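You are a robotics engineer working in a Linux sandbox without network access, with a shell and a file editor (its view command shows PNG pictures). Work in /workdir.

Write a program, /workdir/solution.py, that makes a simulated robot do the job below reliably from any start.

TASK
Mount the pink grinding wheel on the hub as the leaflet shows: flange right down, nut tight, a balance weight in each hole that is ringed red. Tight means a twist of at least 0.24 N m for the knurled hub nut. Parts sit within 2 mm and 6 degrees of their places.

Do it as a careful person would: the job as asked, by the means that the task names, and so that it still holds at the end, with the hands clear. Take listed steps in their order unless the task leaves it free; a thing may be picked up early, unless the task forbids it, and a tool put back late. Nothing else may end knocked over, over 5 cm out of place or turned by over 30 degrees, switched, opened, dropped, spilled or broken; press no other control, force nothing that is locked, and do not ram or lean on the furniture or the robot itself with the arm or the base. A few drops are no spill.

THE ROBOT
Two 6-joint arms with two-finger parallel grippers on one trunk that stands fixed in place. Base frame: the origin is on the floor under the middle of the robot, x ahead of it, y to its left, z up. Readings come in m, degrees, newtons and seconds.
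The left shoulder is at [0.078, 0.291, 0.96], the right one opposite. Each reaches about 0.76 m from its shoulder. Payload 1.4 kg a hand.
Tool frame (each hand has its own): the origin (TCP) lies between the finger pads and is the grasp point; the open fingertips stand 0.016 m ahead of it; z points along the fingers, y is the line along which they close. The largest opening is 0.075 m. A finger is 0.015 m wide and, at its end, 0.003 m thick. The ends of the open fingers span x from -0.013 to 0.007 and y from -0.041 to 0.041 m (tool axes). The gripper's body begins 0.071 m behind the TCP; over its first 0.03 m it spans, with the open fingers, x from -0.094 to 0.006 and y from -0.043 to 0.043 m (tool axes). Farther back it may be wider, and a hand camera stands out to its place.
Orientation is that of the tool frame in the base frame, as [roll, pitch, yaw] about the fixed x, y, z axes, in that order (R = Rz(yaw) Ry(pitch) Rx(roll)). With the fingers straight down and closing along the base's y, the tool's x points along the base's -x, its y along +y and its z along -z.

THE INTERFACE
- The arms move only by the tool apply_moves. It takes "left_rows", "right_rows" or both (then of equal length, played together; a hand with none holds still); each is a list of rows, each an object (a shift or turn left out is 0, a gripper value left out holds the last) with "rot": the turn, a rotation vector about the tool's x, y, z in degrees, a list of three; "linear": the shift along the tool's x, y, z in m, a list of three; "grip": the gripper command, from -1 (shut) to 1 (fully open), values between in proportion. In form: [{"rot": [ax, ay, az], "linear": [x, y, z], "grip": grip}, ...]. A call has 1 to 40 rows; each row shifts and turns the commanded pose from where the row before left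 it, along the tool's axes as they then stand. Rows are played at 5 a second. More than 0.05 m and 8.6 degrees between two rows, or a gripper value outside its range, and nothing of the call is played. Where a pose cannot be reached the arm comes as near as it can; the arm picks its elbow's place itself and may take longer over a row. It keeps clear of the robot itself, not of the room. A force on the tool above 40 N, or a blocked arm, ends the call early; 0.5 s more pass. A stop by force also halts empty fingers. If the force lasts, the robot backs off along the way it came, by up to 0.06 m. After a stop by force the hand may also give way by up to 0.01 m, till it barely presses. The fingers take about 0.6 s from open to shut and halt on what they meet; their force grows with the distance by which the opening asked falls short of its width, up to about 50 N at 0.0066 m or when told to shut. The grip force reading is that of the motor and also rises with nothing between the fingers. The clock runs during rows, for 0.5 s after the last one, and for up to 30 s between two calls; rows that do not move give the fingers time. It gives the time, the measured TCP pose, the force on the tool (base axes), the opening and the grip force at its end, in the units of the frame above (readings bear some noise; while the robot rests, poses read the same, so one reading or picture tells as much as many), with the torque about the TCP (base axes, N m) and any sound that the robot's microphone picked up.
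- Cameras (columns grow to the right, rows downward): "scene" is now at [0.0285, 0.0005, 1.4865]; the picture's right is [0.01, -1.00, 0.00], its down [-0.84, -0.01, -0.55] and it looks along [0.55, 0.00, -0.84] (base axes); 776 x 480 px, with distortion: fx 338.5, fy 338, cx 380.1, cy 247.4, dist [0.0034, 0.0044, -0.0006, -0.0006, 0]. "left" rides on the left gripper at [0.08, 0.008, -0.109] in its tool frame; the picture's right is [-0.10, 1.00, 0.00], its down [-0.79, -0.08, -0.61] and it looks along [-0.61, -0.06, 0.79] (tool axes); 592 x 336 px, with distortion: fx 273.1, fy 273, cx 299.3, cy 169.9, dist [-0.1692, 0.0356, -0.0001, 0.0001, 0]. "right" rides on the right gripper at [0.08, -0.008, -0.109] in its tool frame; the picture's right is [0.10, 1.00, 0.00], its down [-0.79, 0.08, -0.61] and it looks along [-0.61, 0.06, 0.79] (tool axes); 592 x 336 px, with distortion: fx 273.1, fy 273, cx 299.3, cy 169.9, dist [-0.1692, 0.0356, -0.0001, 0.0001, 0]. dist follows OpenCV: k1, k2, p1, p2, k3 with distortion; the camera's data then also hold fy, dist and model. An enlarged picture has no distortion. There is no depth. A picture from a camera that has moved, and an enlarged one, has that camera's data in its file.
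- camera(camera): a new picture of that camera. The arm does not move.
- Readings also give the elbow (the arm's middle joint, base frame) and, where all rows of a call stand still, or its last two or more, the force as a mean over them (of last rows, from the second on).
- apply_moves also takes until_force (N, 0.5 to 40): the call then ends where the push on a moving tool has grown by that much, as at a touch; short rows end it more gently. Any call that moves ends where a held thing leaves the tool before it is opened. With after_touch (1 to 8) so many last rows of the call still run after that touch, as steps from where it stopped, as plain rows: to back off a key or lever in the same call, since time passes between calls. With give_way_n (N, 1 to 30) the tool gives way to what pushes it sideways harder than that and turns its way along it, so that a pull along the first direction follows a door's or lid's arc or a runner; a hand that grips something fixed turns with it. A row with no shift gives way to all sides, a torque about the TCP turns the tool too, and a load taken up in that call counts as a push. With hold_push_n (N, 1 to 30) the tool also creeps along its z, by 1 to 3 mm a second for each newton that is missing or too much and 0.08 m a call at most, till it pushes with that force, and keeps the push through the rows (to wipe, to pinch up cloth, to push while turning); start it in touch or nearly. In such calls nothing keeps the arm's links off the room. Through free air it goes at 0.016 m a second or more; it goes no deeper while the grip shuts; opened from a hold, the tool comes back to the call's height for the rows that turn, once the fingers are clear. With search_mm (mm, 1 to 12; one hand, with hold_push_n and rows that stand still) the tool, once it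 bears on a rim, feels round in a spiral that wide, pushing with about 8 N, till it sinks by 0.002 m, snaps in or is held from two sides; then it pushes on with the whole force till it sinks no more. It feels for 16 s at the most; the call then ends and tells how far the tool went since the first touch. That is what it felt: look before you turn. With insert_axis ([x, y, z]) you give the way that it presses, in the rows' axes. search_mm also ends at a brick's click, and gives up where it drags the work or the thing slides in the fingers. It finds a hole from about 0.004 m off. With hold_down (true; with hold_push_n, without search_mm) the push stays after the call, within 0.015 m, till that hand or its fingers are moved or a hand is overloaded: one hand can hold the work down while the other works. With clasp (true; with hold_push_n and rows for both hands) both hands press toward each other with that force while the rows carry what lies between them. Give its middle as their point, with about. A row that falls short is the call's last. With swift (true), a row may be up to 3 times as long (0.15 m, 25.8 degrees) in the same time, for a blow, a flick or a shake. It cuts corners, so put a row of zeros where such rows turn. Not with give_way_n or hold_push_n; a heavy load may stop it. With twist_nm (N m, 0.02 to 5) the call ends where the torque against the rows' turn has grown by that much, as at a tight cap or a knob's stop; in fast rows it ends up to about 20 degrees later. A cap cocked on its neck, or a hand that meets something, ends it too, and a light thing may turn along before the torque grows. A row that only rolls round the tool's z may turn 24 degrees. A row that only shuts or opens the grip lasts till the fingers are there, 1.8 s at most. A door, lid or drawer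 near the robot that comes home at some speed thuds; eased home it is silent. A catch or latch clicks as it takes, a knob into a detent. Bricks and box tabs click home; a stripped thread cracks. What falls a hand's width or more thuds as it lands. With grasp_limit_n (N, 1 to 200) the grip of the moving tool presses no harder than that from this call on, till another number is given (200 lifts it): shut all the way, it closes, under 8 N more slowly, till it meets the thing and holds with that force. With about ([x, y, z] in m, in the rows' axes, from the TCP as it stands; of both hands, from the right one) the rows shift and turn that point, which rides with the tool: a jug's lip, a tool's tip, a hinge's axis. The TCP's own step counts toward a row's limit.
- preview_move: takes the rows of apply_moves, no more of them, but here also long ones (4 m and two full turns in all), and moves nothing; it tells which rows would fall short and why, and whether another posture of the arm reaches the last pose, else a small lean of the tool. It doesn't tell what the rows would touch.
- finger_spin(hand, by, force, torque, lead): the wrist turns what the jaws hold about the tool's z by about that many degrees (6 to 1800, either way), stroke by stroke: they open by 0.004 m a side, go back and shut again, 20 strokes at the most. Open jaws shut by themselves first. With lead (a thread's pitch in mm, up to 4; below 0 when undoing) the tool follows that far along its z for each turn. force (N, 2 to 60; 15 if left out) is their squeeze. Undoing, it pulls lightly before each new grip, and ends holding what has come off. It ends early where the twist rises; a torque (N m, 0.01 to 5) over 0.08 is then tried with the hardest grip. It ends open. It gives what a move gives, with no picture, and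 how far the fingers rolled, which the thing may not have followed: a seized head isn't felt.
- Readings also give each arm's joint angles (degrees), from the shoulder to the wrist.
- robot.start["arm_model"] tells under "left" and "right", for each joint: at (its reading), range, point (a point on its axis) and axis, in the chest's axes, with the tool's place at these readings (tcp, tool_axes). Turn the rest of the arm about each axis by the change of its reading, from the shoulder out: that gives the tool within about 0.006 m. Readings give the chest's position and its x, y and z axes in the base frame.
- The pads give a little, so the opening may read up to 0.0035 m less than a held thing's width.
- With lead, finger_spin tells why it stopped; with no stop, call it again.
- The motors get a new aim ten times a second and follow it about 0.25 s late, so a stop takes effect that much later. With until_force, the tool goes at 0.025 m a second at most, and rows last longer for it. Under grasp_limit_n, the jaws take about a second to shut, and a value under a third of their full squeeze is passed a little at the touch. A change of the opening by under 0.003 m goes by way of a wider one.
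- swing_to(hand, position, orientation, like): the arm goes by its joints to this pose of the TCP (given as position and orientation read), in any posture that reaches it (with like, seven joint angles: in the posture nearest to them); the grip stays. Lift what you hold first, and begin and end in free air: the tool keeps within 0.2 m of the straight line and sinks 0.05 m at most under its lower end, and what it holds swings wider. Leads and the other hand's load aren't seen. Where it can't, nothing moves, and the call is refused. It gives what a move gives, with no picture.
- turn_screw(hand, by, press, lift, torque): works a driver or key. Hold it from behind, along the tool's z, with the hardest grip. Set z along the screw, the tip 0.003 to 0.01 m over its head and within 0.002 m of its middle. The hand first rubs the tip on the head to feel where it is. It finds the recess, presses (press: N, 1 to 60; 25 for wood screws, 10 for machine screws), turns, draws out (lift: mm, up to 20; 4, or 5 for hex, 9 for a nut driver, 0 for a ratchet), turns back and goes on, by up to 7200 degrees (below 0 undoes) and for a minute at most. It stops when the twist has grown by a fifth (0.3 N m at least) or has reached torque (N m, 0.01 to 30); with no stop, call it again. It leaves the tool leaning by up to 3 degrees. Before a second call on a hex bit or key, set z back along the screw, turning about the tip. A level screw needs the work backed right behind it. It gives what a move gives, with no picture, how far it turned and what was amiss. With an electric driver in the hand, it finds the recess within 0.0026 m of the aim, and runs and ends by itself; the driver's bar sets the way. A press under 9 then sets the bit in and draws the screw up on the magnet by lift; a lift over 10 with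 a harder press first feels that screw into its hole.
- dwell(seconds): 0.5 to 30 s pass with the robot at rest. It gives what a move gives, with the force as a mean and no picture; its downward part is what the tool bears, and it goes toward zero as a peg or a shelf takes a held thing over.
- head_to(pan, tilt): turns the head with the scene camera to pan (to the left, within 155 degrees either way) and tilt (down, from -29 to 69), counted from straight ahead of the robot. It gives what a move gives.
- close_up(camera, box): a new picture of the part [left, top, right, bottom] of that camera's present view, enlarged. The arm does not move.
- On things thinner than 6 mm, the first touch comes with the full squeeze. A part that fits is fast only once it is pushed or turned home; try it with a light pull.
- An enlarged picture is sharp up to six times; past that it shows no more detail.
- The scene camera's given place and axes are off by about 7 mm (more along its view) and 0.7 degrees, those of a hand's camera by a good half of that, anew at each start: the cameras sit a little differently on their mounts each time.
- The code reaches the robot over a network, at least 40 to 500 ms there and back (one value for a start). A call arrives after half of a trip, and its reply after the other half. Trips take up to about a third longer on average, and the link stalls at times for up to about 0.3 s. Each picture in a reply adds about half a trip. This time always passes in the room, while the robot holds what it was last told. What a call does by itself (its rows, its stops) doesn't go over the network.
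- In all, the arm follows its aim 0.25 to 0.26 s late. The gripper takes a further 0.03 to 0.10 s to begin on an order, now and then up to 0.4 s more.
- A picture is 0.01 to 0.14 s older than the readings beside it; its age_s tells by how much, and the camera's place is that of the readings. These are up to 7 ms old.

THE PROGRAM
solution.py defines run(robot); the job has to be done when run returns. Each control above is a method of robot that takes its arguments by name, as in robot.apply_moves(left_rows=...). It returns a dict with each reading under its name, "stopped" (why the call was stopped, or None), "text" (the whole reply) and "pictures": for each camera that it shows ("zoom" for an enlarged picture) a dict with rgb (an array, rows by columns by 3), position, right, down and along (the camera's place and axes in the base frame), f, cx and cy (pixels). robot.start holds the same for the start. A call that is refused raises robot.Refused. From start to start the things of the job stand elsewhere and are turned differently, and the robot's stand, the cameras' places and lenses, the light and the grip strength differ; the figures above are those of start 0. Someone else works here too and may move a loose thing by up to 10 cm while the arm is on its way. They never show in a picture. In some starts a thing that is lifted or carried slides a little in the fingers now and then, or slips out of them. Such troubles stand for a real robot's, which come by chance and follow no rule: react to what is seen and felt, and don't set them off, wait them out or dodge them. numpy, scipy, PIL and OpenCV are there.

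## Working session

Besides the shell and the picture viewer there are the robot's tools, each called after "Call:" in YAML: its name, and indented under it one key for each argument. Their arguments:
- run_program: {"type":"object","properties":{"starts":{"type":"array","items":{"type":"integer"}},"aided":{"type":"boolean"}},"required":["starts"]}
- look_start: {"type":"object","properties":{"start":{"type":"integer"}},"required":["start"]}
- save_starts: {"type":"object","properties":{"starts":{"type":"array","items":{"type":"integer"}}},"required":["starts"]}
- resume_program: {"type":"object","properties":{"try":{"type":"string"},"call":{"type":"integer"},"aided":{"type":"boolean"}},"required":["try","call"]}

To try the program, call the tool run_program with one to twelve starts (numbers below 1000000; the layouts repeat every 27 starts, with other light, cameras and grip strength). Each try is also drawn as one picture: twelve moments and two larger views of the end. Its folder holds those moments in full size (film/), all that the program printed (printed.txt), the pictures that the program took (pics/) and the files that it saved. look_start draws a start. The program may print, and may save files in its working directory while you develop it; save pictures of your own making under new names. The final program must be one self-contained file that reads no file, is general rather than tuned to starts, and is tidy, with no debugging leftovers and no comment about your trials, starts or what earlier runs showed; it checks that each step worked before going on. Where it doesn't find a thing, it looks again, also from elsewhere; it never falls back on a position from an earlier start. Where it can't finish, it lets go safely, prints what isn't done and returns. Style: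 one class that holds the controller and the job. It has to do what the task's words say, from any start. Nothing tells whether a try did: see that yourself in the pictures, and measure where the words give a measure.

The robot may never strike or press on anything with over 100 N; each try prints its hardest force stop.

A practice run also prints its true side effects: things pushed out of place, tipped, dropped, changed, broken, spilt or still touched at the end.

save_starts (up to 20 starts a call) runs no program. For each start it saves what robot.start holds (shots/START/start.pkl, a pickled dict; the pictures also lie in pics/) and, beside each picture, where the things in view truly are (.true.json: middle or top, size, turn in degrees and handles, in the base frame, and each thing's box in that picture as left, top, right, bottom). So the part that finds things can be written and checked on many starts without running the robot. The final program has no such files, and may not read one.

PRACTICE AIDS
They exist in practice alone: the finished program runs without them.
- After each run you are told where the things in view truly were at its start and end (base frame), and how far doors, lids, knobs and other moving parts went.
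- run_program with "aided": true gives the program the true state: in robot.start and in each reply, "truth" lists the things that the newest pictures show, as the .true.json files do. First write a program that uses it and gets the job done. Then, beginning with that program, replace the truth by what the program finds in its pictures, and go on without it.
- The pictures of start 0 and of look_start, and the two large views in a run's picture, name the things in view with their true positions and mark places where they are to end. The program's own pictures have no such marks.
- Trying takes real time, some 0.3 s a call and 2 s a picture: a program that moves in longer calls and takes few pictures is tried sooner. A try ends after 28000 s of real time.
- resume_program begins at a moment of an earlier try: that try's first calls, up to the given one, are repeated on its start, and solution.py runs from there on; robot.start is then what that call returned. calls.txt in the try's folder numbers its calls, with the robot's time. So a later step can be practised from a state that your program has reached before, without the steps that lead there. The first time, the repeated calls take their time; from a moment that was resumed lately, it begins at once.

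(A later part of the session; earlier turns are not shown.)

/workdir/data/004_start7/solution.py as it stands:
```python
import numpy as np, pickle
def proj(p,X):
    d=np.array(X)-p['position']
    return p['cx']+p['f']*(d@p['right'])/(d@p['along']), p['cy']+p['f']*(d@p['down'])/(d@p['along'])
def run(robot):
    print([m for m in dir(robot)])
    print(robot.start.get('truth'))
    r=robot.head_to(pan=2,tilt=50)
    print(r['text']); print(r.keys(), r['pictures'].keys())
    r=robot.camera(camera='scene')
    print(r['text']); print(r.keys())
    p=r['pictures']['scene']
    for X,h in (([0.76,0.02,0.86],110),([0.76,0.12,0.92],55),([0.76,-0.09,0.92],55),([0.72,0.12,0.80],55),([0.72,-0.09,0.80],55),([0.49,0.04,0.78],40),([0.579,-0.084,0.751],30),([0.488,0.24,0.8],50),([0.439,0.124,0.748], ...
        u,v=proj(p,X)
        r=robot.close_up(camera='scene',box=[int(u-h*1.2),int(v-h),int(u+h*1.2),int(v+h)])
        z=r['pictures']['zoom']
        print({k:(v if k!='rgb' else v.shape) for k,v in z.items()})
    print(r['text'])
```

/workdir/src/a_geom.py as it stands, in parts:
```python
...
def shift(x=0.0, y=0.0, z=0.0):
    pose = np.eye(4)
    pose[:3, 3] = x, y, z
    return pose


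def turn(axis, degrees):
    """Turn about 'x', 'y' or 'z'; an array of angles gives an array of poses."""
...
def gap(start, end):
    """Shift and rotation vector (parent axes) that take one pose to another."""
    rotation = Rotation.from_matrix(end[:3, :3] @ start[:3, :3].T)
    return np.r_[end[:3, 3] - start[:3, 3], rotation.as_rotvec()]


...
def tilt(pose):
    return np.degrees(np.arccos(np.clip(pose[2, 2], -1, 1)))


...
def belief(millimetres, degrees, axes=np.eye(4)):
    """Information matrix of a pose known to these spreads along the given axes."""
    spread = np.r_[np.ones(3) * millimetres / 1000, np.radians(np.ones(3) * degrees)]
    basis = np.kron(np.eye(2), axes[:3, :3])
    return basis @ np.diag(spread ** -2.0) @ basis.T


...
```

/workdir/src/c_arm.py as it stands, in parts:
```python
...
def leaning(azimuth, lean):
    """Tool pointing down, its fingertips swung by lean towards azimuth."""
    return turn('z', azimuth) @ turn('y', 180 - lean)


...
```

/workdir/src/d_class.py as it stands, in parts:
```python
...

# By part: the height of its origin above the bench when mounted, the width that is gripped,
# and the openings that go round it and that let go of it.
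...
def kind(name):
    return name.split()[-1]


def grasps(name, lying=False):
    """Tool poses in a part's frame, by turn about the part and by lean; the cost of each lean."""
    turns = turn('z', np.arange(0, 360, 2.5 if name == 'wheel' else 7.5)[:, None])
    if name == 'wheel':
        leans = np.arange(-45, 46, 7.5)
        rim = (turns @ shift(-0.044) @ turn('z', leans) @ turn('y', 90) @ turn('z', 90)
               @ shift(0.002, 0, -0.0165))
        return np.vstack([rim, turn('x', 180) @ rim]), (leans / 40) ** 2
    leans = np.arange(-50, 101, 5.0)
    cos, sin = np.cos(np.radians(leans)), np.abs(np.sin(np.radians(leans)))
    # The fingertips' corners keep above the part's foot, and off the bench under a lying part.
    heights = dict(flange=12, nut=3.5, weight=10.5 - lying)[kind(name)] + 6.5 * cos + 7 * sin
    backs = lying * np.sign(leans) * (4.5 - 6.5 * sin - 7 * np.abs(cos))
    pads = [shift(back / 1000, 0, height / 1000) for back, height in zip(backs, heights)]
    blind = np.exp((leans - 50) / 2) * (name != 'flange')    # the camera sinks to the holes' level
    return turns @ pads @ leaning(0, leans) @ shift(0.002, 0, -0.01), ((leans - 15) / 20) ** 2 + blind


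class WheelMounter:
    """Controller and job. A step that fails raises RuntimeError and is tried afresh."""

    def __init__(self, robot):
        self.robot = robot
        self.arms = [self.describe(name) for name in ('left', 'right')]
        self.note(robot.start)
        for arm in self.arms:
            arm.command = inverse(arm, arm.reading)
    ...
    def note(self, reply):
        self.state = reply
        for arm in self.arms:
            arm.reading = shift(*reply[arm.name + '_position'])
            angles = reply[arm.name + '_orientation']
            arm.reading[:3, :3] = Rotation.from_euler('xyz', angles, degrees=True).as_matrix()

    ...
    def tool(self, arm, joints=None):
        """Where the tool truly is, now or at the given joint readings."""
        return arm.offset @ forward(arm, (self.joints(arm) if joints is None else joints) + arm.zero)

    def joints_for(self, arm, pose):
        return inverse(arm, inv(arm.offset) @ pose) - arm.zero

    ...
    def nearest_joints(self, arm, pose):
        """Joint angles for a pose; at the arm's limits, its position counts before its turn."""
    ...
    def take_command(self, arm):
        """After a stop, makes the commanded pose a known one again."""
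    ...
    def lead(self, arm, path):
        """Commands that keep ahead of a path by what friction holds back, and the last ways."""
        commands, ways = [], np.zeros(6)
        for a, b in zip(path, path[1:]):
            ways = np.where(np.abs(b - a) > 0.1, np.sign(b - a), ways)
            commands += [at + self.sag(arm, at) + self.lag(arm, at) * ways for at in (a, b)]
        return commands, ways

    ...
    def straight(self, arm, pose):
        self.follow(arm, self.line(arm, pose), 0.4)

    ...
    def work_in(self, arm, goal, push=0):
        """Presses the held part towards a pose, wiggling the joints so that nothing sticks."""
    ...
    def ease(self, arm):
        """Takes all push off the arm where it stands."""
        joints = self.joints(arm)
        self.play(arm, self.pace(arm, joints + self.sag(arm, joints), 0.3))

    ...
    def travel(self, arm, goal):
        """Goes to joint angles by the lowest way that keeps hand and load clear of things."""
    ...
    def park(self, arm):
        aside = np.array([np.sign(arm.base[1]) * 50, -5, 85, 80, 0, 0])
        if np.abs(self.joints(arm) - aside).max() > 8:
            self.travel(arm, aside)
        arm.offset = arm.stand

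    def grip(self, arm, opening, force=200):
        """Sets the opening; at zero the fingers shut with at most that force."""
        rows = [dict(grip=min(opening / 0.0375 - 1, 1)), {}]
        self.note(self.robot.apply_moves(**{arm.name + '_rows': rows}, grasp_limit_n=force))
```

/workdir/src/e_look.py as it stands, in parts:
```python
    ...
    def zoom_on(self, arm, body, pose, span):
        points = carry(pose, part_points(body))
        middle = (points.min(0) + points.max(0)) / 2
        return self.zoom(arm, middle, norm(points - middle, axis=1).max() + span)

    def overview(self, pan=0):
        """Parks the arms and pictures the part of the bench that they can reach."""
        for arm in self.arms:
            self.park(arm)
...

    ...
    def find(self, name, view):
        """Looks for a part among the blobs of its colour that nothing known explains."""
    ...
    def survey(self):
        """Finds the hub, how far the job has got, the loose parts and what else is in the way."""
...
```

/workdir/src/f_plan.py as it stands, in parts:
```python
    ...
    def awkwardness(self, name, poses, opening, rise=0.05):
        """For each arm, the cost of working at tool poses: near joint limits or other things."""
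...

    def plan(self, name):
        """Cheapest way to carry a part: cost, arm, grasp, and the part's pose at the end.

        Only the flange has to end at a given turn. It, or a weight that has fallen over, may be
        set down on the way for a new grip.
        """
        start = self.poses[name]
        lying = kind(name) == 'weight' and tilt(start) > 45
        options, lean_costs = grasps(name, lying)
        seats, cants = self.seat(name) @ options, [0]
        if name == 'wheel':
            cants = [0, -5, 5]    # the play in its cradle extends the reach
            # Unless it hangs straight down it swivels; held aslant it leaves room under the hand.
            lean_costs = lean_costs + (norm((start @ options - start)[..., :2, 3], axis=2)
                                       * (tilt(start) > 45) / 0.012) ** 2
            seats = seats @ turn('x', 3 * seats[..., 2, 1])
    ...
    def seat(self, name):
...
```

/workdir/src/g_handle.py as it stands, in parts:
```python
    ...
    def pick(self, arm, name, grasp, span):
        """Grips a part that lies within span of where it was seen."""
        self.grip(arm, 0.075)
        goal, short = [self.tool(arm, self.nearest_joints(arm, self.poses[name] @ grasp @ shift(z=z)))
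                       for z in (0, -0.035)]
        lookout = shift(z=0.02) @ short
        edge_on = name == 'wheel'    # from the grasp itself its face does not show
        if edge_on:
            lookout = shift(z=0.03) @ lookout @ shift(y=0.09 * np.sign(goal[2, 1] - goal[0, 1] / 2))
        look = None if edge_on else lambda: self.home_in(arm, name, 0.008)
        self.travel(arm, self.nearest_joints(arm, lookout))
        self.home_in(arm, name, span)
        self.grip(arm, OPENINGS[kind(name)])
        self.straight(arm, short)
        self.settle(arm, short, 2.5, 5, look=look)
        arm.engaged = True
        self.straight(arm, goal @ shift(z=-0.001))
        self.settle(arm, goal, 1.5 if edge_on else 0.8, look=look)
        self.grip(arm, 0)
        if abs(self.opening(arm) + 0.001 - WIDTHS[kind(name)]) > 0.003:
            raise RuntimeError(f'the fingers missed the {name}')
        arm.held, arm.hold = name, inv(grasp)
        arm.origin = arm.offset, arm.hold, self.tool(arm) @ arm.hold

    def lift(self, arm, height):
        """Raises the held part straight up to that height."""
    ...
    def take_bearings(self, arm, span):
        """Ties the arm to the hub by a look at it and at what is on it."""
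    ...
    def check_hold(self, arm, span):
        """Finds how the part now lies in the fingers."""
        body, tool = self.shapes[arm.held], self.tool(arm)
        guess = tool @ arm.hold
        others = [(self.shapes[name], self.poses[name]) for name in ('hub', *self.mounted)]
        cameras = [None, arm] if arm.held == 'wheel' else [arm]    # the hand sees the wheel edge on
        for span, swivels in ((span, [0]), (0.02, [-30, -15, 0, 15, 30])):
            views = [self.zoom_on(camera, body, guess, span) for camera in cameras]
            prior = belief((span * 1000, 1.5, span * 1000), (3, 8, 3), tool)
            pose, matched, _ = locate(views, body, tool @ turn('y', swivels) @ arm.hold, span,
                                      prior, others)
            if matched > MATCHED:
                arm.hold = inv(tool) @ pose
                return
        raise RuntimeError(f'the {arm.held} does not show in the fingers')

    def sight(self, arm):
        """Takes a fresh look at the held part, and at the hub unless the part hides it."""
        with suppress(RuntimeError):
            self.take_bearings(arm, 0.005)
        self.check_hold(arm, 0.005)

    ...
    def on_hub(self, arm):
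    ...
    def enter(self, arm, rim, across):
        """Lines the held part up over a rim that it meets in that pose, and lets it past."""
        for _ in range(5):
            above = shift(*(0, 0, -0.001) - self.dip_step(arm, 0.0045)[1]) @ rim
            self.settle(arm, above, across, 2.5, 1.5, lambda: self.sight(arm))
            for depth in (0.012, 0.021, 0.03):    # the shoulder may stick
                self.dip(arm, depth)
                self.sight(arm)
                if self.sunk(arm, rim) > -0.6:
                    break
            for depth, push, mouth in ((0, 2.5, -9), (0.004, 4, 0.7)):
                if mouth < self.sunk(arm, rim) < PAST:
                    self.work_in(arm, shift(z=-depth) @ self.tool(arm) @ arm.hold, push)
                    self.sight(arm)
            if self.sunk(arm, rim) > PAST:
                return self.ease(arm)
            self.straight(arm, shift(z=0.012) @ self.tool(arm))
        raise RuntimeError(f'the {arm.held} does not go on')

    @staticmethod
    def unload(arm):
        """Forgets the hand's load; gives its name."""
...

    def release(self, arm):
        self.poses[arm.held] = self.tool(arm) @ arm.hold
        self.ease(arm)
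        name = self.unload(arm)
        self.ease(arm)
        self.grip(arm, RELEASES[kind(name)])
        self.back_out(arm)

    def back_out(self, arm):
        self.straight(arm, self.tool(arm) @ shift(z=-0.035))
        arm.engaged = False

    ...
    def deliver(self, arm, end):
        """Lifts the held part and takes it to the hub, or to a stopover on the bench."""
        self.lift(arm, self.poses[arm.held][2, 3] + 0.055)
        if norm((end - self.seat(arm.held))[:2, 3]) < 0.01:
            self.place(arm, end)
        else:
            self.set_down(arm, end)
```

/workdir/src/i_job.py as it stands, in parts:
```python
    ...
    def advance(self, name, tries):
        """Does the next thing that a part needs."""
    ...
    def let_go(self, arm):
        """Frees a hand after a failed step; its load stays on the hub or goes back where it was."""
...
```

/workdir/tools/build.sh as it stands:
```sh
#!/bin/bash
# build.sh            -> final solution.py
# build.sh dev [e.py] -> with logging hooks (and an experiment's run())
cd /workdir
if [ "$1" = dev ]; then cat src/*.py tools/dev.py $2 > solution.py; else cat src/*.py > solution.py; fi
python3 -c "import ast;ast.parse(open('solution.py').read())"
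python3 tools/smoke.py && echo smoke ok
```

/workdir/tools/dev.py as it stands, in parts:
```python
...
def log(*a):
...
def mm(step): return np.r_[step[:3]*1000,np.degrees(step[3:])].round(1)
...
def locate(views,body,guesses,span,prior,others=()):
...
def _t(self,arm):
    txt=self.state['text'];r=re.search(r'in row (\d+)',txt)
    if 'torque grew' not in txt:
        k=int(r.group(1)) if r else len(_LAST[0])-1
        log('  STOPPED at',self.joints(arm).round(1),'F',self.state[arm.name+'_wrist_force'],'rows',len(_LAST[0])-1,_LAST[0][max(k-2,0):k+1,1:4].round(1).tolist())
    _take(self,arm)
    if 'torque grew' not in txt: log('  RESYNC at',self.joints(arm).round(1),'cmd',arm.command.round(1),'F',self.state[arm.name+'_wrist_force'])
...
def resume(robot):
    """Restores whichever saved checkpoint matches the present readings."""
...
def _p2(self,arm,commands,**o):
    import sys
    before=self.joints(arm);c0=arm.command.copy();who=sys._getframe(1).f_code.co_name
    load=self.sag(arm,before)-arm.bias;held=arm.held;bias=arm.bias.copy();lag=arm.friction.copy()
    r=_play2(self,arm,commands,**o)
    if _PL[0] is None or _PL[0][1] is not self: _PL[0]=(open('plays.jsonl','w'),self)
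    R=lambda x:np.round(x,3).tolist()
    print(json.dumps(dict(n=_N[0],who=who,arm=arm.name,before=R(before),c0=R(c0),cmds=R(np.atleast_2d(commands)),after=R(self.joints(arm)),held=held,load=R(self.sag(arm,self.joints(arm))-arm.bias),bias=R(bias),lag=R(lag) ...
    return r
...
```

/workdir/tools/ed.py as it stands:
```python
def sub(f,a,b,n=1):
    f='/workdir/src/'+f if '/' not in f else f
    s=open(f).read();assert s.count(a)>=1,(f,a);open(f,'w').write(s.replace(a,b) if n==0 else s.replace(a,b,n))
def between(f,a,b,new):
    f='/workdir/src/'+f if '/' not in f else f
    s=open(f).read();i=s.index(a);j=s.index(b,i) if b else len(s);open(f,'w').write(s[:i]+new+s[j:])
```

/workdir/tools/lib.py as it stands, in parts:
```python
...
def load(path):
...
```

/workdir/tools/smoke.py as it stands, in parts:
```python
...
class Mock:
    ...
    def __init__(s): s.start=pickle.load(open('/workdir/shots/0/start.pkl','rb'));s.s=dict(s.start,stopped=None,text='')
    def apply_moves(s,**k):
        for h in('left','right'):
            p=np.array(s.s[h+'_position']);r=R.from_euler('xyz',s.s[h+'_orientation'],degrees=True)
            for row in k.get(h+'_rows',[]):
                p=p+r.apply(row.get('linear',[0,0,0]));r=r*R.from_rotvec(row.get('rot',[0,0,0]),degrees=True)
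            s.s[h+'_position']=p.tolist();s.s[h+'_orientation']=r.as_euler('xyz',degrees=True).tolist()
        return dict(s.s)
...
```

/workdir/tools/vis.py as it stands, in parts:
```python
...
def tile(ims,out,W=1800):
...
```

View /tmp/m.png

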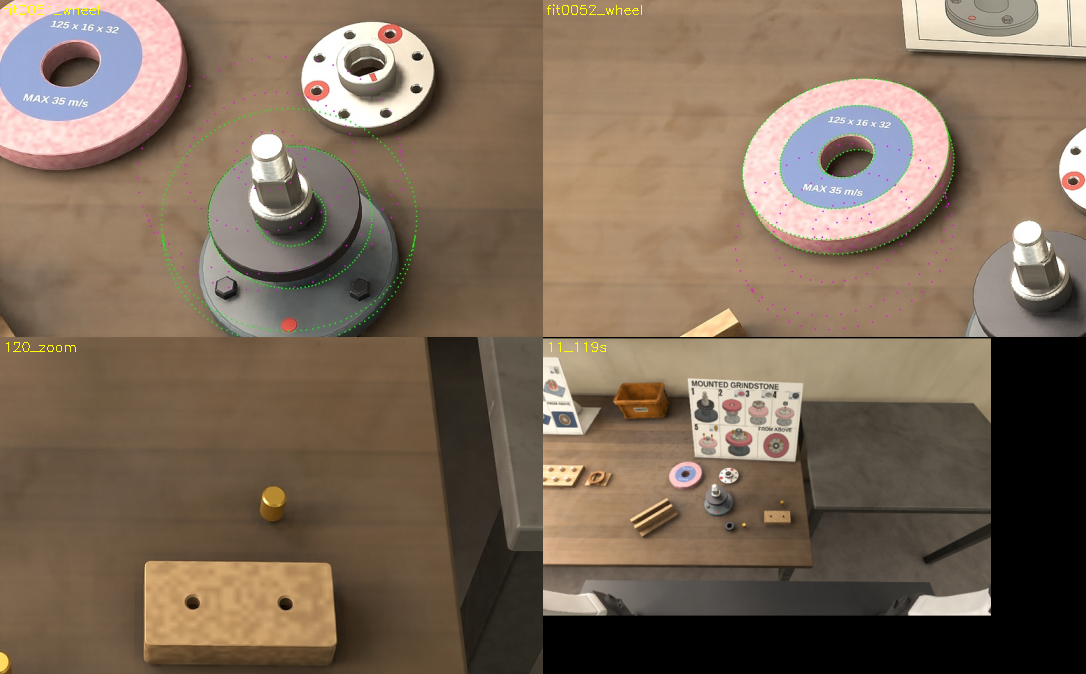

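```bash
cd /workdir; cat > /tmp/ed1.py <<'E'
exec(open('tools/ed.py').read())
# resync in park
sub('d_class.py','''            self.travel(arm, aside)
        arm.offset = arm.stand''','''            self.travel(arm, aside)
        self.take_command(arm)    # a stop of the other arm resets this one's command too
        arm.offset = arm.stand''')
between('d_class.py','# By part: the height','TWIST =','''# By part: the height of its origin above the bench when mounted, and its weight.
SEATS = dict(wheel=0.07, flange=0.078, nut=0.1, weight=0.081)
WEIGHTS = dict(wheel=4.2, flange=4.1, nut=0.6, weight=0.2)
# The width that is gripped, and the openings that go round it and that let go of it.
# 'ring' is a wheel that has fallen over: it is gripped between its bore and its rim.
WIDTHS = dict(wheel=0.016, ring=0.049, flange=0.033, nut=0.031, weight=0.012)
OPENINGS = dict(wheel=0.044, ring=0.068, flange=0.06, nut=0.048, weight=0.034)
RELEASES = dict(wheel=0.044, ring=0.055, flange=0.046, nut=0.044, weight=0.02)
# The rims that a part passes on its way down: how far above its seat it meets each,
# how far towards the flat it keeps there, and how well it has to be lined up (millimetres).
RIMS = dict(wheel=[(55.3, 0, 2), (15.5, 0, 0.6)], flange=[(39.3, 1.2, 0.8), (21, 0.3, 0.6)],
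            nut=[(17.3, 0, 0.5)], weight=[(7, 0, 0.45)])
PAST = 2.3    # below a rim, where its chamfer ends
# Heights above the seat: where the hand aims, where it may let go, and where a part counts as on.
DEPTHS = dict(wheel=(6, 10, 4), flange=(-4, 2, 2.3), nut=(5, 10.5, 12), weight=(-3, 4, 2.5))
''')
sub('d_class.py','''    turns = turn('z', np.arange(0, 360, 2.5 if name == 'wheel' else 7.5)[:, None])
    if name == 'wheel':''','''    turns = turn('z', np.arange(0, 360, 2.5 if name == 'wheel' else 7.5)[:, None])
    if name == 'ring':
        leans, sides = np.tile(np.arange(15, 56, 5), 2), np.repeat([-0.0375, 0.0375], 9)
        pads = [shift(0, side, 0.006) for side in sides]
        return turns @ pads @ leaning(0, leans) @ shift(0.002, 0, -0.01), ((leans - 25) / 15) ** 2
    if name == 'wheel':''')
sub('f_plan.py','''    def plan(self, name):''','''    def manner(self, name):
        """How a loose part is to be gripped: as its kind, or as a ring."""
        pose = self.poses[name]
        fallen = name == 'wheel' and tilt(pose) < 60 and pose[2, 3] < self.bench + 0.06
        return 'ring' if fallen else kind(name)

    def plan(self, name):''')
between('f_plan.py','        start = self.poses[name]\n','        ways = [','''        start, manner = self.poses[name], self.manner(name)
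        lying = manner == 'weight' and tilt(start) > 45
        options, lean_costs = grasps(manner, lying)
        seats, cants = shift(z=0.037 * (manner == 'ring')) @ self.seat(name) @ options, [0]
        if manner == 'wheel':
            cants = [0, -5, 5]    # the play in its cradle extends the reach
            # Unless it hangs straight down it swivels; held aslant it leaves room under the hand.
            lean_costs = lean_costs + (norm((start @ options - start)[..., :2, 3], axis=2)
                                       * (tilt(start) > 45) / 0.012) ** 2
            seats = seats @ turn('x', 3 * seats[..., 2, 1])
            seats[..., 2, 3] += 0.009
        taking = np.min([self.awkwardness(name, start @ options @ turn('x', cant), OPENINGS[manner])
                         + abs(cant) for cant in cants], 0)
        giving = self.awkwardness(name, seats, RELEASES[manner]) + lean_costs
''')
sub('d_class.py',"weight=10.5 - lying)[kind(name)]","weight=10.5 - lying)[name]")
s=open('src/d_class.py').read();i=s.index('def grasps');j=s.index('class WheelMounter')
s=s[:i]+s[i:j].replace('(name,','(manner,').replace('name ==','manner ==').replace('name !=','manner !=').replace('[name]','[manner]')+s[j:];open('src/d_class.py','w').write(s)
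sub('g_handle.py',"""        lookout = shift(z=0.02) @ short
        edge_on = name == 'wheel' ""","""        manner, lookout = self.manner(name), shift(z=0.02) @ short
        edge_on = manner == 'wheel' """)
sub('g_handle.py',"self.grip(arm, OPENINGS[kind(name)])","self.grip(arm, OPENINGS[manner])")
sub('g_handle.py',"WIDTHS[kind(name)]","WIDTHS[manner]")
sub('g_handle.py',"""        cameras = [None, arm] if arm.held == 'wheel' else [arm]    # the hand sees the wheel edge on
""","""        # The hand's camera sees a wheel edge on, and behind a ring it can't see the hub.
        cameras = dict(wheel=[None, arm], ring=[None]).get(self.manner(arm.held), [arm])
""")
sub('g_handle.py',"""        with suppress(RuntimeError):
            self.take_bearings(arm, 0.005)
""","""        if self.manner(arm.held) != 'ring':
            with suppress(RuntimeError):
                self.take_bearings(arm, 0.005)
""")
between('g_handle.py','    def release(','    def back_out','''    def release(self, arm):
        opening = RELEASES[self.manner(arm.held)]
        self.poses[arm.held] = self.tool(arm) @ arm.hold
        self.ease(arm)
        self.unload(arm)
        self.ease(arm)
        self.grip(arm, opening)
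        self.back_out(arm)

''')
sub('g_handle.py','''                self.sight(arm)
        self.release(arm)

    def press_home''','''                self.sight(arm)
        if not self.on_hub(arm):
            raise RuntimeError(f'the {arm.held} has come off again')
        self.release(arm)

    def hang_up(self, arm, end):
        """Lets a wheel that is held as a ring down over the stud, and leaves it to slide on."""
        aside = 0.07 * (end @ inv(arm.hold) - end)[:2, 3]    # room for the finger in its bore
        rim = shift(*aside, RIMS['wheel'][0][0] / 1000 - 0.037) @ end
        arm.offset = arm.stand
        self.travel(arm, self.nearest_joints(arm, shift(z=0.04) @ rim @ inv(arm.hold)))
        self.enter(arm, rim, 1.2)
        self.work_in(arm, shift(*aside) @ end)
        self.release(arm)

    def press_home''')
sub('g_handle.py','''        if norm((end - self.seat(arm.held))[:2, 3]) < 0.01:''','''        if self.manner(arm.held) == 'ring':
            self.hang_up(arm, end)
        elif norm((end - self.seat(arm.held))[:2, 3]) < 0.01:''')
E
python3 /tmp/ed1.py; cat > /tmp/a.py <<'E'
exec(open('/workdir/tools/lib.py').read())
for f in ('s69_56','s55_69'):
    m=load(f'data/cp/{f}.pkl')
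    for a in m.arms: a.__dict__.setdefault('friction',np.ones(6))
    print(m.poses['wheel'][:3,3],tilt(m.poses['wheel']),m.manner('wheel'))
    c,a,G,E=m.plan('wheel');print(c,a.name,180-tilt(G),m.joints_for(a,m.poses['wheel']@G),m.joints_for(a,E@G),E[:3,3],(E@G)[:3,3])
E
python3 /tmp/a.py
```

```text
[0.57 0.3  0.76] 0.6858728398156266 ring
5.622336725916362 left 20.0 [-5.26 55.16 73.33 30.24  0.65  3.84] [-26.55  26.11 100.05  32.62   0.95   5.34] [0.45 0.16 0.86] [0.43 0.13 0.87]
[0.41 0.28 0.74] 5.37114906220021 ring
5.783066822856526 left 15.0 [  4.37  27.39 124.43  10.13   2.89   0.14] [-13.23  52.74  54.67  63.83  -8.43 -46.18] [0.55 0.15 0.84] [0.53 0.18 0.85]
```

```bash
cd /workdir; cat > /tmp/e.py <<'E'
def run(robot):
    m=resume(robot)
    for i in range(5):
        try:
            if i:
                for a in m.arms: m.let_go(a)
                m.survey()
            if m.mounted: break
            m.advance('wheel',1)
        except RuntimeError as p: log('PROBLEM',p)
    print(m.mounted)
E
tools/build.sh dev /tmp/e.py
```

```text
Traceback (most recent call last):
  File "/workdir/tools/smoke.py", line 15, in <module>
    m=g['WheelMounter'](Mock());a=m.arms[0];m.park(a);m.tap(a,np.ones(6)*.1);m.dip(a,.01);m.work_in(a,m.tool(a));m.straight(a,g['shift'](z=.01)@m.tool(a));m.ease(a);m.grip(a,.03);m.let_go(a)
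                                            ~~~~~~^^^
  File "/workdir/solution.py", line 830, in park
    self.take_command(arm)    # a stop of the other arm resets this one's command too
    ~~~~~~~~~~~~~~~~~^^^^^
  File "/workdir/solution.py", line 1594, in _t
    _take(self,arm)
    ~~~~~^^^^^^^^^^
  File "/workdir/solution.py", line 653, in take_command
    self.note(self.robot.swing_to(hand=arm.name, position=pose[:3, 3].tolist(),
              ~~~~~~~~~~~~~~~~~~~^^^^^^^^^^^^^^^^^^^^^^^^^^^^^^^^^^^^^^^^^^^^^^
  File "/workdir/solution.py", line 1520, in f
    r=getattr(s.r,n)(**k)
      ~~~~~~~^^^^^^^
AttributeError: 'Mock' object has no attribute 'swing_to'
```

Call:
resume_program:
  try: "054_start69"
  call: 56

```text
start 69: the program ran to its end; ended at 220 s after 95 calls; force stops 0; side effects: none; picture: runs/055_start69/film.png
truly, at the start (base frame, m): pink grinding wheel middle [0.391, 0.361, 0.814], turned -50.0 degrees; wheel flange middle [0.575, 0.124, 0.751], turned -65.0 degrees; balance weight middle [0.36, 0.053, 0.751], turned -95.0 degrees; balance weight middle [0.45, -0.079, 0.751], turned -148.0 degrees; knurled hub nut middle [0.359, 0.102, 0.748], turned -161.0 degrees; small beech block middle [0.392, -0.06, 0.751], turned -90.0 degrees; wheel cradle middle [0.391, 0.361, 0.762], turned -50.0 degrees
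truly, at the end (base frame, m): pink grinding wheel middle [0.452, 0.15, 0.81], turned -125.0 degrees; wheel flange middle [0.575, 0.124, 0.751], turned -65.0 degrees; balance weight middle [0.36, 0.053, 0.751], turned -95.0 degrees; balance weight middle [0.45, -0.079, 0.751], turned -148.0 degrees; knurled hub nut middle [0.359, 0.102, 0.748], turned -161.0 degrees; wheel cradle middle [0.391, 0.361, 0.762], turned -50.0 degrees
['wheel']
```

```bash
cd /workdir; python3 - <<'E'
exec(open('tools/ed.py').read())
sub('/workdir/tools/smoke.py',"    def apply_moves(s","    def swing_to(s,**k): return dict(s.s)\n    def apply_moves(s")
sub('/workdir/tools/dev.py',"    txt=self.state['text'];r=","    import sys\n    if sys._getframe(1).f_code.co_name=='park': return _take(self,arm)\n    txt=self.state['text'];r=")
E
grep -v " tap " runs/055_start69/log.txt | cut -c1-150; ls runs/055_start69 runs/055_start69/film | tr '\n' ' '
```

```text
[56 t85.6] RESUMED /workdir/data/cp/s69_56.pkl 0.03
[56 t85.6] PLAN wheel 5.6 left lean 20 [-5. 55. 73. 30.  1.  4.] [-27.  26. 100.  33.   1.   5.] [450.2  158.27 855.51]
[56 t85.6] PICK ['left', 'wheel', 0.02]
[57 t87.3]   grip (0.075,) 0.0746 0.0
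[58 t92.1]     follow l 1 [-5. 48. 74. 37.  1.  4.] err [-0.02  0.78 -0.8   0.71  0.42  0.12] bias [-0.1 -0.4  0.4 -0.4  0.  -0.1] lag [0.4 1.3 1.  1.
[59 t92.1]   fit wheel q 0.82 d [-0.7  2.3 -1.5  0.1  0.1 -0. ] at [572.7 303.6 758.2] tilt 0.9
[60 t93.7]   grip (0.068,) 0.0675 0.1
[61 t95.8]     follow l 1 [-5. 49. 78. 32.  1.  4.] err [-0.13 -0.58  0.96 -1.01 -0.02 -0.34] bias [-0.1 -0.3  0.1 -0.2  0.  -0.1] lag [0.4 1.4 0.8 1.
[62 t95.8]   fit wheel q 0.81 d [-0.1 -1.  -0.4  0.3  0.1 -0. ] at [573.3 300.4 759.3] tilt 0.9
[62 t95.8]   settle 1 calls, left [-0.2  0.3 -1.3  0.2  0.6 -0.2]
[63 t98.4]     follow l 1 [-5. 54. 75. 29.  1.  4.] err [ 0.03 -0.63  1.06 -0.66  0.15  0.13] bias [-0.1 -0.2 -0.  -0.1  0.  -0.1] lag [0.4 1.5 0.9 1.
[64 t98.4]   fit wheel q 0.82 d [ 0.2 -0.7 -0.1  0.2  0.1 -0. ] at [573.5 300.7 759.7] tilt 0.9
[66 t100.8]   fit wheel q 0.81 d [ 0.2 -0.7  0.5  0.2  0.1 -0. ] at [573.6 300.7 760.2] tilt 0.9
[68 t103.3]   fit wheel q 0.80 d [-0.3  0.5  0.4  0.2  0.  -0. ] at [573.1 301.9 760.2] tilt 0.9
[70 t105.1]   fit wheel q 0.79 d [ 0.5  1.  -0.5  0.1  0.  -0. ] at [573.9 302.4 759.2] tilt 0.8
[70 t105.1]   settle 7 calls, left [-0.3  0.7 -0.9  0.7  0.8  0.2]
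[71 t106.7]   grip (0,) 0.0479 59.6
[72 t106.7] TEXT apply_moves ['stopped in row 11 (left hand): the held thing left the tool; the commanded pose is now the measured one']
[72 t110.2]   STOPPED at [-5.1 47.2 70.6 35.5  1.1  3.9] F [0.2, -0.2, -0.6] rows 11 [[45.8, 69.3, 37.4], [45.8, 69.3, 37.4], [47.7, 70.2, 35.9]]
[73 t111.0]   RESYNC at [-5.1 47.3 70.6 35.5  0.9  3.9] cmd [-5.1 47.2 70.6 35.5  1.1  3.9] F [0.1, 0.5, 0.8]
[73 t111.0] PROBLEM the wheel slipped out of the fingers
[74 t112.3]   grip (0.015099999999999999,) 0.015 0.1
[75 t114.5]     follow l 1 [-5. 42. 73. 39.  1.  4.] err [ 0.08  0.46  0.05 -0.31  0.08 -0.01] bias [ 0.  -0.1 -0.   0.1  0.   0. ] lag [0.4 1.6 0.9 1
[75 t114.5] SURVEY []
[76 t119.0]     follow l 1 [50. -6. 86. 80. -0. -0.] err [-0.47 -0.71  0.6  -0.29 -0.44 -0.45] bias [ 0.1  0.1 -0.1  0.1  0.1  0.1] lag [0.5 1.6 0.8 1
[76 t119.0]   STOPPED at [49.5 -5.7 85.6 79.7 -0.4 -0.4] F [-1.2, -2.9, -2.7] rows 19 [[-6.0, 85.9, 81.7], [-6.0, 85.9, 81.7], [-5.1, 85.0, 80.1]]
[77 t119.8]   RESYNC at [49.6 -5.7 85.6 79.7 -0.3 -0.3] cmd [49.7 -5.6 85.5 79.9 -0.3 -0.3] F [0.0, 0.2, -0.6]
[77 t119.8]   STOPPED at [-49.9  -4.6  84.1  80.8   0.6  -0.1] F [-0.3, 0.3, -0.7] rows 19 [[-6.0, 85.9, 81.7], [-6.0, 85.9, 81.7], [-5.1, 85.0, 80.1]
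[78 t120.7]   RESYNC at [-50.   -4.7  84.1  80.8   0.4  -0. ] cmd [-50.1  -5.1  84.5  80.6   0.7  -0. ] F [1.6, -2.0, 2.5]
[82 t121.8]   fit wheel q 0.25 d [ -6.3  -3.3 -39.7   9.   -3.2   0.2] at [443.9 154.9 806.4] tilt 10.4
[82 t121.8] INSPECT wheel q 0.23 aside 0.2 height -23.7 tilt 12.6 yaw 0.3
[83 t121.8]   fit wheel q 0.40 d [ 85.   25.9 -87.9  -0.4   2.7  26.3] at [614.1 313.9 734.6] tilt 92.7
[83 t121.8]   fit wheel q 0.85 d [50.   8.6  3.2  0.5  0.4 -0. ] at [579.1 296.6 759.8] tilt 0.7
[84 t121.8]   fit flange q 0.81 d [-28.7  10.4   0.5   0.7  -0.3  24.5] at [572.8 132.9 749. ] tilt 0.8
[85 t121.8]   fit nut q 0.82 d [-0.9 -4.3  0.9  0.4  0.5  0. ] at [355.5 111.7 749.4] tilt 0.7
[86 t121.8]   fit weight q 0.78 d [ 1.   0.1 -0.5  1.  -0.2 -0.1] at [357.3  62.3 748. ] tilt 1.0
[86 t121.8]   fit weight q 0.30 d [ 2.5 -2.1 -0.1 -0.   0.2  9.7] at [344.7  60.  754.4] tilt 90.2
[87 t121.8]   fit weight q 0.74 d [ 2.3 -0.4 -1.5  0.8 -0.3 -0.1] at [446.5 -70.6 747. ] tilt 0.8
[87 t121.8]   fit weight q 0.39 d [  5.    1.6  -0.6   0.    0.2 -10.6] at [435.3 -68.6 753.9] tilt 90.2
[87 t121.8] PLAN wheel 5.6 left lean 20 [-6. 57. 70. 32.  1.  3.] [-27.  26. 100.  33.   1.   5.] [450.2  158.27 855.51]
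[87 t121.8] PICK ['left', 'wheel', 0.02]
[88 t127.1]   grip (0.075,) 0.0745 0.1
[89 t132.0]     follow l 1 [-6. 50. 72. 38.  1.  4.] err [0.23 0.52 0.56 0.06 0.27 0.25] bias [ 0.1 -0.1 -0.3  0.1  0.   0. ] lag [0.5 1.4 1.  1.7 0.8
[90 t132.0]   fit wheel q 0.81 d [-0.8  2.7 -1.6  0.2  0.1 -0. ] at [578.3 299.3 758.1] tilt 0.9
[91 t133.6]   grip (0.068,) 0.0677 0.1
[92 t135.7]     follow l 1 [-6. 51. 74. 35.  1.  4.] err [-0.31  0.25 -0.64  0.63 -0.09 -0.17] bias [ 0.1 -0.1 -0.2 -0.   0.   0. ] lag [0.5 1.4 1.1 1
[93 t135.7]   fit wheel q 0.81 d [ 0.2 -1.8 -0.1  0.3 -0.  -0. ] at [579.3 294.8 759.6] tilt 0.9
[93 t135.7]   settle 1 calls, left [ 0.1  0.8 -0.7 -0.  -0.2  0.1]
[94 t138.4]     follow l 1 [-6. 56. 71. 31.  1.  4.] err [-0.17 -0.07  0.23 -0.12  0.04  0.07] bias [ 0.1 -0.1 -0.2  0.   0.   0. ] lag [0.5 1.4 1.1 1
[95 t138.4]   fit wheel q 0.80 d [ 0.2 -1.5  0.3  0.3 -0.  -0. ] at [579.3 295.2 760.1] tilt 0.9
[97 t140.2]   fit wheel q 0.78 d [-0.1  0.8 -0.2  0.3  0.1 -0. ] at [579.  297.4 759.6] tilt 1.0
[97 t140.2]   settle 3 calls, left [ 0.6  0.  -0.4  0.   0.1  0.2]
[98 t141.8]   grip (0,) 0.0484 59.9
[99 t144.9]     follow l 2 [-5. 52. 67. 40.  1.  4.] err [ 0.21  0.27  0.18 -0.05  0.03  0.17] bias [ 0.1 -0.2 -0.3  0.   0.   0. ] lag [0.5 1.5 1.1 1
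[100 t149.5]     follow l 3 [-27.  22.  92.  45.   1.   5.] err [-0.03 -0.08 -0.01  0.01  0.24 -0.03] bias [ 0.1 -0.1 -0.3  0.  -0.1  0.1] lag [0.5 1.
[101 t149.5]   fit wheel q 0.76 d [ 1.2 -2.4 -4.6 -6.3 -7.3 -0.3] at [449.4 152.7 909.6] tilt 9.1
[101 t149.5]   SIGHT from seat [-0.8 -5.5 91.1] axis [-7.2  6.6] yaw 157.2
[102 t152.0]     follow l 1 [-28.  30.  87.  49.  -1.   5.] err [-0.    0.03 -0.11  0.07  0.27 -0.04] bias [ 0.1 -0.1 -0.2 -0.  -0.2  0.1] lag [0.5 1.
[103 t152.0]   fit wheel q 0.72 d [ 1.8  1.   0.1 -1.  -1.2 -0.1] at [449.1 156.7 877.1] tilt 3.4
[103 t152.0]   SIGHT from seat [-1.1 -1.5 58.6] axis [-3.   2.5] yaw 156.9
[104 t154.2]     follow l 1 [-28.  32.  83.  52.  -1.   5.] err [ 0.01 -0.22 -0.22  0.06  0.03  0.05] bias [ 0.1 -0.1 -0.2 -0.  -0.2  0.1] lag [0.5 1.
[105 t154.2]   fit wheel q 0.75 d [ 0.5  0.1 -0.7  0.1  0.1  0. ] at [450.6 156.2 878.6] tilt 1.3
[105 t154.2]   SIGHT from seat [ 0.4 -2.1 60.1] axis [-1.2  1.5] yaw 156.9
[107 t156.5]   fit wheel q 0.76 d [ 0.8  0.5 -0.7  0.1 -0.1  0. ] at [449.2 155.7 878. ] tilt 1.0
[107 t156.5]   SIGHT from seat [-1.  -2.6 59.5] axis [-1.   1.3] yaw 156.7
[107 t156.5]   settle 7 calls, left [-0.1  0.2 -0.7  1.3  1.   0.8]
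[108 t159.2]     dip 0.012 got [ 0.16  1.7  -0.13  0.04  0.06  0.04] lead [ 0.11  1.56  0.05 -0.55  0.    0.06]
[109 t159.2]   fit wheel q 0.74 d [ 0.1 -0.6  0.   0.2 -0.2 -0. ] at [447.6 157.1 866.9] tilt 0.6
[109 t159.2]   SIGHT from seat [-2.6 -1.2 48.4] axis [0.2 0.4] yaw 156.8
[111 t167.4]     work_in () got [ 0.    1.7   0.93 -2.06 -0.67 -0.64] lead [-0.26 -0.51  0.07 -0.09  0.07 -0.3 ]
[111 t167.4] RELEASE ['left']
[114 t171.0]   grip (0.055,) 0.0552 0.1
[115 t173.2]     follow l 1 [-28.  33.  80.  58.  -1.   4.] err [ 0.06  0.43 -0.28  0.47  0.1   0.14] bias [ 0.  -0.1  0.1 -0.1  0.   0. ] lag [0.5 1.
[115 t173.2] SURVEY []
[116 t177.7]     follow l 1 [50. -4. 84. 80. -0. -0.] err [-0.46  0.51 -0.55  0.24 -0.47 -0.25] bias [ 0.1 -0.2  0.2 -0.2  0.1  0.1] lag [0.6 1.6 1.2 
[116 t177.7]   STOPPED at [49.5 -4.5 84.4 80.2 -0.5 -0.2] F [0.3, 1.4, 0.8] rows 19 [[-6.0, 86.1, 81.5], [-6.0, 86.1, 81.5], [-5.1, 85.1, 79.9]]
[117 t178.5]   RESYNC at [49.5 -4.4 84.3 80.4 -0.5 -0.2] cmd [49.7 -4.7 84.7 80.1 -0.3 -0.2] F [1.3, 0.5, 0.2]
[117 t178.5]   STOPPED at [-49.8  -4.8  84.4  80.8   0.6   0.1] F [0.2, 0.3, 0.5] rows 19 [[-6.0, 86.1, 81.5], [-6.0, 86.1, 81.5], [-5.1, 85.1, 79.9]]
[118 t179.4]   RESYNC at [-49.9  -4.9  84.5  80.7   0.6   0. ] cmd [-50.   -5.3  84.8  80.6   0.7   0.1] F [2.1, -1.3, 2.2]
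[122 t180.5]   fit wheel q 0.83 d [  0.9   1.  -16.9 -10.   10.5  -0.1] at [451.1 159.2 829.3] tilt 13.9
[122 t180.5] INSPECT wheel q 0.81 aside 0.5 height 12.5 tilt 14.1 yaw -0.3
[123 t180.5]   fit flange q 0.63 d [-27.6  10.7  -0.9   0.9  -0.5  24.6] at [574.  133.2 747.6] tilt 1.0
[124 t180.5]   fit nut q 0.76 d [-4.4  3.4  0.6  0.6  0.5 -0.4] at [355.7 111.8 749.2] tilt 0.8
[125 t180.5]   fit weight q 0.75 d [ 1.   0.1 -0.4  1.  -0.1  0. ] at [357.3  62.3 748.1] tilt 1.0
[125 t180.5]   fit weight q 0.30 d [ 2.6 -2.5 -0.4 -0.   0.2 11. ] at [344.9  59.7 754.2] tilt 90.2
[126 t180.5]   fit weight q 0.74 d [ 2.2 -0.4 -1.3  0.8 -0.3 -0. ] at [446.4 -70.6 747.2] tilt 0.9
[126 t180.5]   fit weight q 0.37 d [  4.9   1.8  -0.3   0.    0.2 -11.2] at [435.1 -68.4 754.2] tilt 90.2
[127 t184.4]   grip (0.056,) 0.0552 0.0
[128 t188.9]     follow l 1 [-20.  23.  90.  48.   9.  25.] err [-0.38 -0.46  0.42  0.55  0.52 -0.41] bias [ 0.2 -0.1  0.1 -0.3  0.   0.2] lag [0.5 1.
[129 t188.9]   fit wheel q 0.87 d [ 0.7 -0.  -2.3  0.3 -0.3 -0. ] at [450.7 158.8 828.7] tilt 13.7
[130 t191.2]     follow l 1 [-20.  25.  90.  46.   9.  25.] err [-0.03  0.17  0.08 -0.38  0.39 -0.01] bias [ 0.2 -0.1  0.1 -0.3 -0.   0.2] lag [0.5 1.
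[131 t193.2]   settle 2 calls, left [-1.5 -2.2  0.4 -0.2 -0.8 -0.8]
[132 t193.2]   fit wheel q 0.86 d [ 0.2  0.6 -0.2  0.5 -0.4 -0. ] at [450.2 159.4 830.8] tilt 13.5
[133 t196.1]     follow l 1 [-20.  25. 102.  33.   9.  25.] err [-0.02  0.1   0.71 -0.15 -0.   -0.11] bias [ 0.2 -0.1  0.  -0.2 -0.   0.2] lag [0.5 1.
[134 t196.1]   fit wheel q 0.80 d [ 0.4 -1.1  0.3  0.4 -0.3 -0. ] at [450.4 157.7 831.3] tilt 13.7
[135 t198.3]     follow l 1 [-20.  27. 100.  33.   9.  25.] err [-0.01 -0.15  0.49  0.04  0.11  0.05] bias [ 0.2 -0.1 -0.1 -0.2 -0.   0.2] lag [0.5 1.
[136 t198.3]   fit wheel q 0.77 d [-0.5 -0.3 -0.2  0.3 -0.2 -0. ] at [449.5 158.5 830.8] tilt 13.8
[138 t200.8]   fit wheel q 0.78 d [ 0.1  0.   0.2  0.3 -0.2 -0. ] at [450.1 158.8 831.2] tilt 13.8
[138 t200.8]   settle 7 calls, left [-0.4 -2.1  0.7  0.5  0.9 -0.7]
[139 t207.8]     work_in (5,) got [-0.1   3.19 -0.88  2.8   0.02  0.5 ] lead [-0.26 -0.88  0.21  0.4  -0.27 -0.15]
[140 t210.7]     follow l 3 [-20.  24.  90.  46.   9.  25.] err [ 0.1  -0.31  0.66 -0.53 -0.12  0.17] bias [ 0.2 -0.  -0.2 -0.1 -0.   0.2] lag [0.5 1.
[140 t210.7] SURVEY []
[141 t215.2]     follow l 1 [51. -5. 84. 81. -0.  1.] err [ 0.7  -0.25 -0.57  0.52 -0.07  0.76] bias [ 0.1  0.  -0.1 -0.2  0.  -0. ] lag [0.4 1.7 1.1 
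[141 t215.2]   STOPPED at [50.7 -5.3 84.4 80.5 -0.1  0.8] F [1.0, 0.8, 0.0] rows 19 [[-6.0, 83.6, 81.6], [-6.0, 83.6, 81.6], [-5.0, 84.8, 79.9]]
[142 t216.0]   RESYNC at [50.6 -5.2 84.4 80.5 -0.   0.7] cmd [50.8 -5.2 84.3 80.3 -0.1  0.7] F [0.4, -0.9, -0.2]
[142 t216.0]   STOPPED at [-50.   -5.   84.8  80.7   0.5  -0.1] F [1.5, -0.8, 0.9] rows 19 [[-6.0, 83.6, 81.6], [-6.0, 83.6, 81.6], [-5.0, 84.8, 79.9]
[143 t216.8]   RESYNC at [-49.8  -5.   84.7  80.7   0.6   0. ] cmd [-50.1  -5.5  85.2  80.4   0.6  -0.1] F [2.2, -1.9, 3.5]
[147 t218.0]   fit wheel q 0.83 d [ -0.9  -0.4 -25.7  -0.4   0.3  -0.1] at [449.3 157.9 820.4] tilt 0.6
[147 t218.0] INSPECT wheel q 0.84 aside 0.0 height 0.5 tilt 0.6 yaw -0.1
[148 t218.0]   fit flange q 0.66 d [-27.5  10.7  -1.    0.9  -0.5  24.6] at [574.  133.2 747.5] tilt 1.0
[149 t218.0]   fit nut q 0.77 d [ 0.3 -5.4  0.8  0.5  0.7  0.1] at [355.5 111.7 749.3] tilt 0.9
[150 t218.0]   fit weight q 0.73 d [ 2.3 -0.4 -1.6  0.8 -0.3 -0. ] at [446.6 -70.6 746.9] tilt 0.9
[150 t218.0]   fit weight q 0.38 d [  4.8   1.6  -0.2  -0.    0.2 -10.6] at [435.1 -68.5 754.3] tilt 90.2
[151 t218.0]   fit weight q 0.79 d [ 2.2  0.2 -0.3  1.  -0.2  0.1] at [357.2  62.3 748.2] tilt 1.0
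[151 t218.0]   fit weight q 0.27 d [ 4.2 -4.  -0.1  0.  -0.  17.8] at [345.2  58.2 754.5] tilt 90.0
runs/055_start69: calls.txt cp0056_wheel.pkl cp0087_wheel.pkl cp0126_wheel.pkl film film.png fit0059_wheel.jpg fit0062_wheel.jpg fit0064_wheel.jpg fit0066_wheel.jpg fit0068_wheel.jpg fit0070_wheel.jpg fit0082_wheel.jpg fit0083_wheel.jpg fit0084_flange.jpg fit0085_nut.jpg fit0086_weight.jpg fit0087_weight.jpg fit0090_wheel.jpg fit0093_wheel.jpg fit0095_wheel.jpg fit0097_wheel.jpg fit0101_wheel.jpg fit0103_wheel.jpg fit0105_wheel.jpg fit0107_wheel.jpg fit0109_wheel.jpg fit0122_wheel.jpg fit0123_flange.jpg fit0124_nut.jpg fit0125_weight.jpg fit0126_weight.jpg fit0129_wheel.jpg fit0132_wheel.jpg fit0134_wheel.jpg fit0136_wheel.jpg fit0138_wheel.jpg fit0147_wheel.jpg fit0148_flange.jpg fit0149_nut.jpg fit0150_weight.jpg fit0151_weight.jpg log.txt pics plays.jsonl printed.txt solution.py  runs/055_start69/film: 00_0s.png 01_18s.png 02_34s.png 03_58s.png 04_81s.png 05_94s.png 06_115s.png 07_122s.png 08_149s.png 09_178s.png 10_191s.png 11_220s.png 
```

View /workdir/runs/055_start69/film.png

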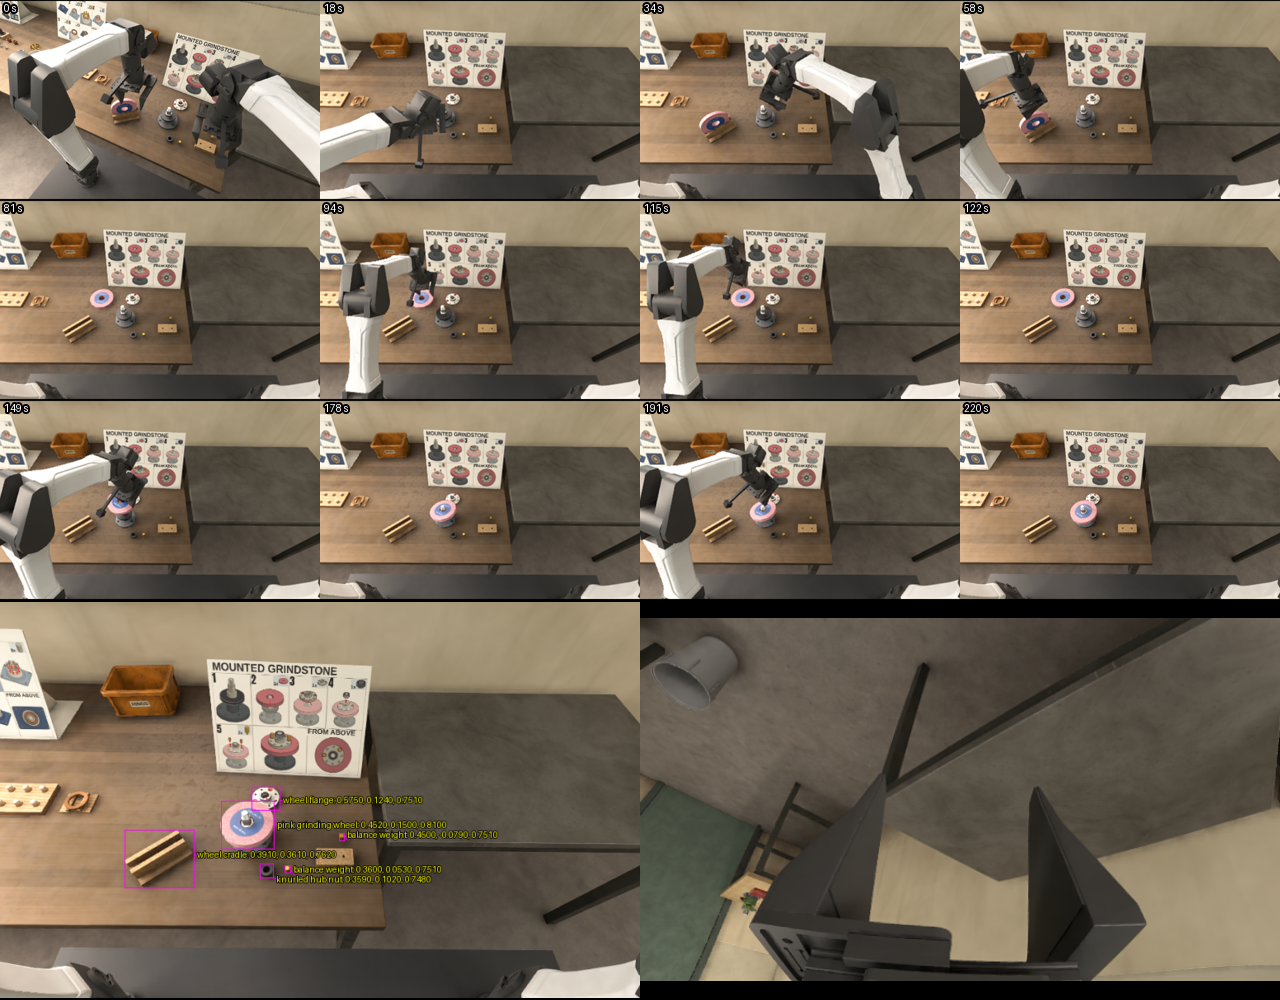

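```bash
cd /workdir; cat > /tmp/e.py <<'E'
def run(robot):
    m=resume(robot)
    for lean,z,force in ((20,.006,200),(20,.003,200),(5,.003,200),(40,.003,200),(20,.003,30),(20,.009,200),(55,.004,200)):
        try:
            for a in m.arms: m.let_go(a)
            for a in m.arms: m.park(a)
            m.poses.pop('wheel');m.find('wheel',m.overview())
            cost,arm,G,end=m.plan('wheel')
            l0=180-tilt(G);base=G@inv(leaning(0,l0)@shift(.002,0,-.01));base[2,3]=z
            G=base@leaning(0,lean)@shift(.002,0,-.01)
            m.pick(arm,'wheel',G,.02)
            if force<200: m.grip(arm,0,force)
            P=m.tool(arm)
            def meas(tag):
                t=m.tool(arm);g=t@arm.hold
                p,q,_=locate([m.zoom_on(arm,m.shapes['wheel'],g,.01)],m.shapes['wheel'],t@turn('x',[-10,0,10])@arm.hold,.01,belief(10,10))
                log('MEAS',lean,z,force,tag,'q %.2f'%q,mm(gap(arm.hold,inv(t)@p)),m.opening(arm))
            meas('grip');m.lift(arm,m.poses['wheel'][2,3]+.035);meas('lift');m.note(m.robot.dwell(seconds=10));meas('dwell')
            m.straight(arm,P);m.release(arm)
        except RuntimeError as p: log('PROBLEM',lean,z,force,p)
E
tools/build.sh dev /tmp/e.py
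```

```text
smoke ok
```

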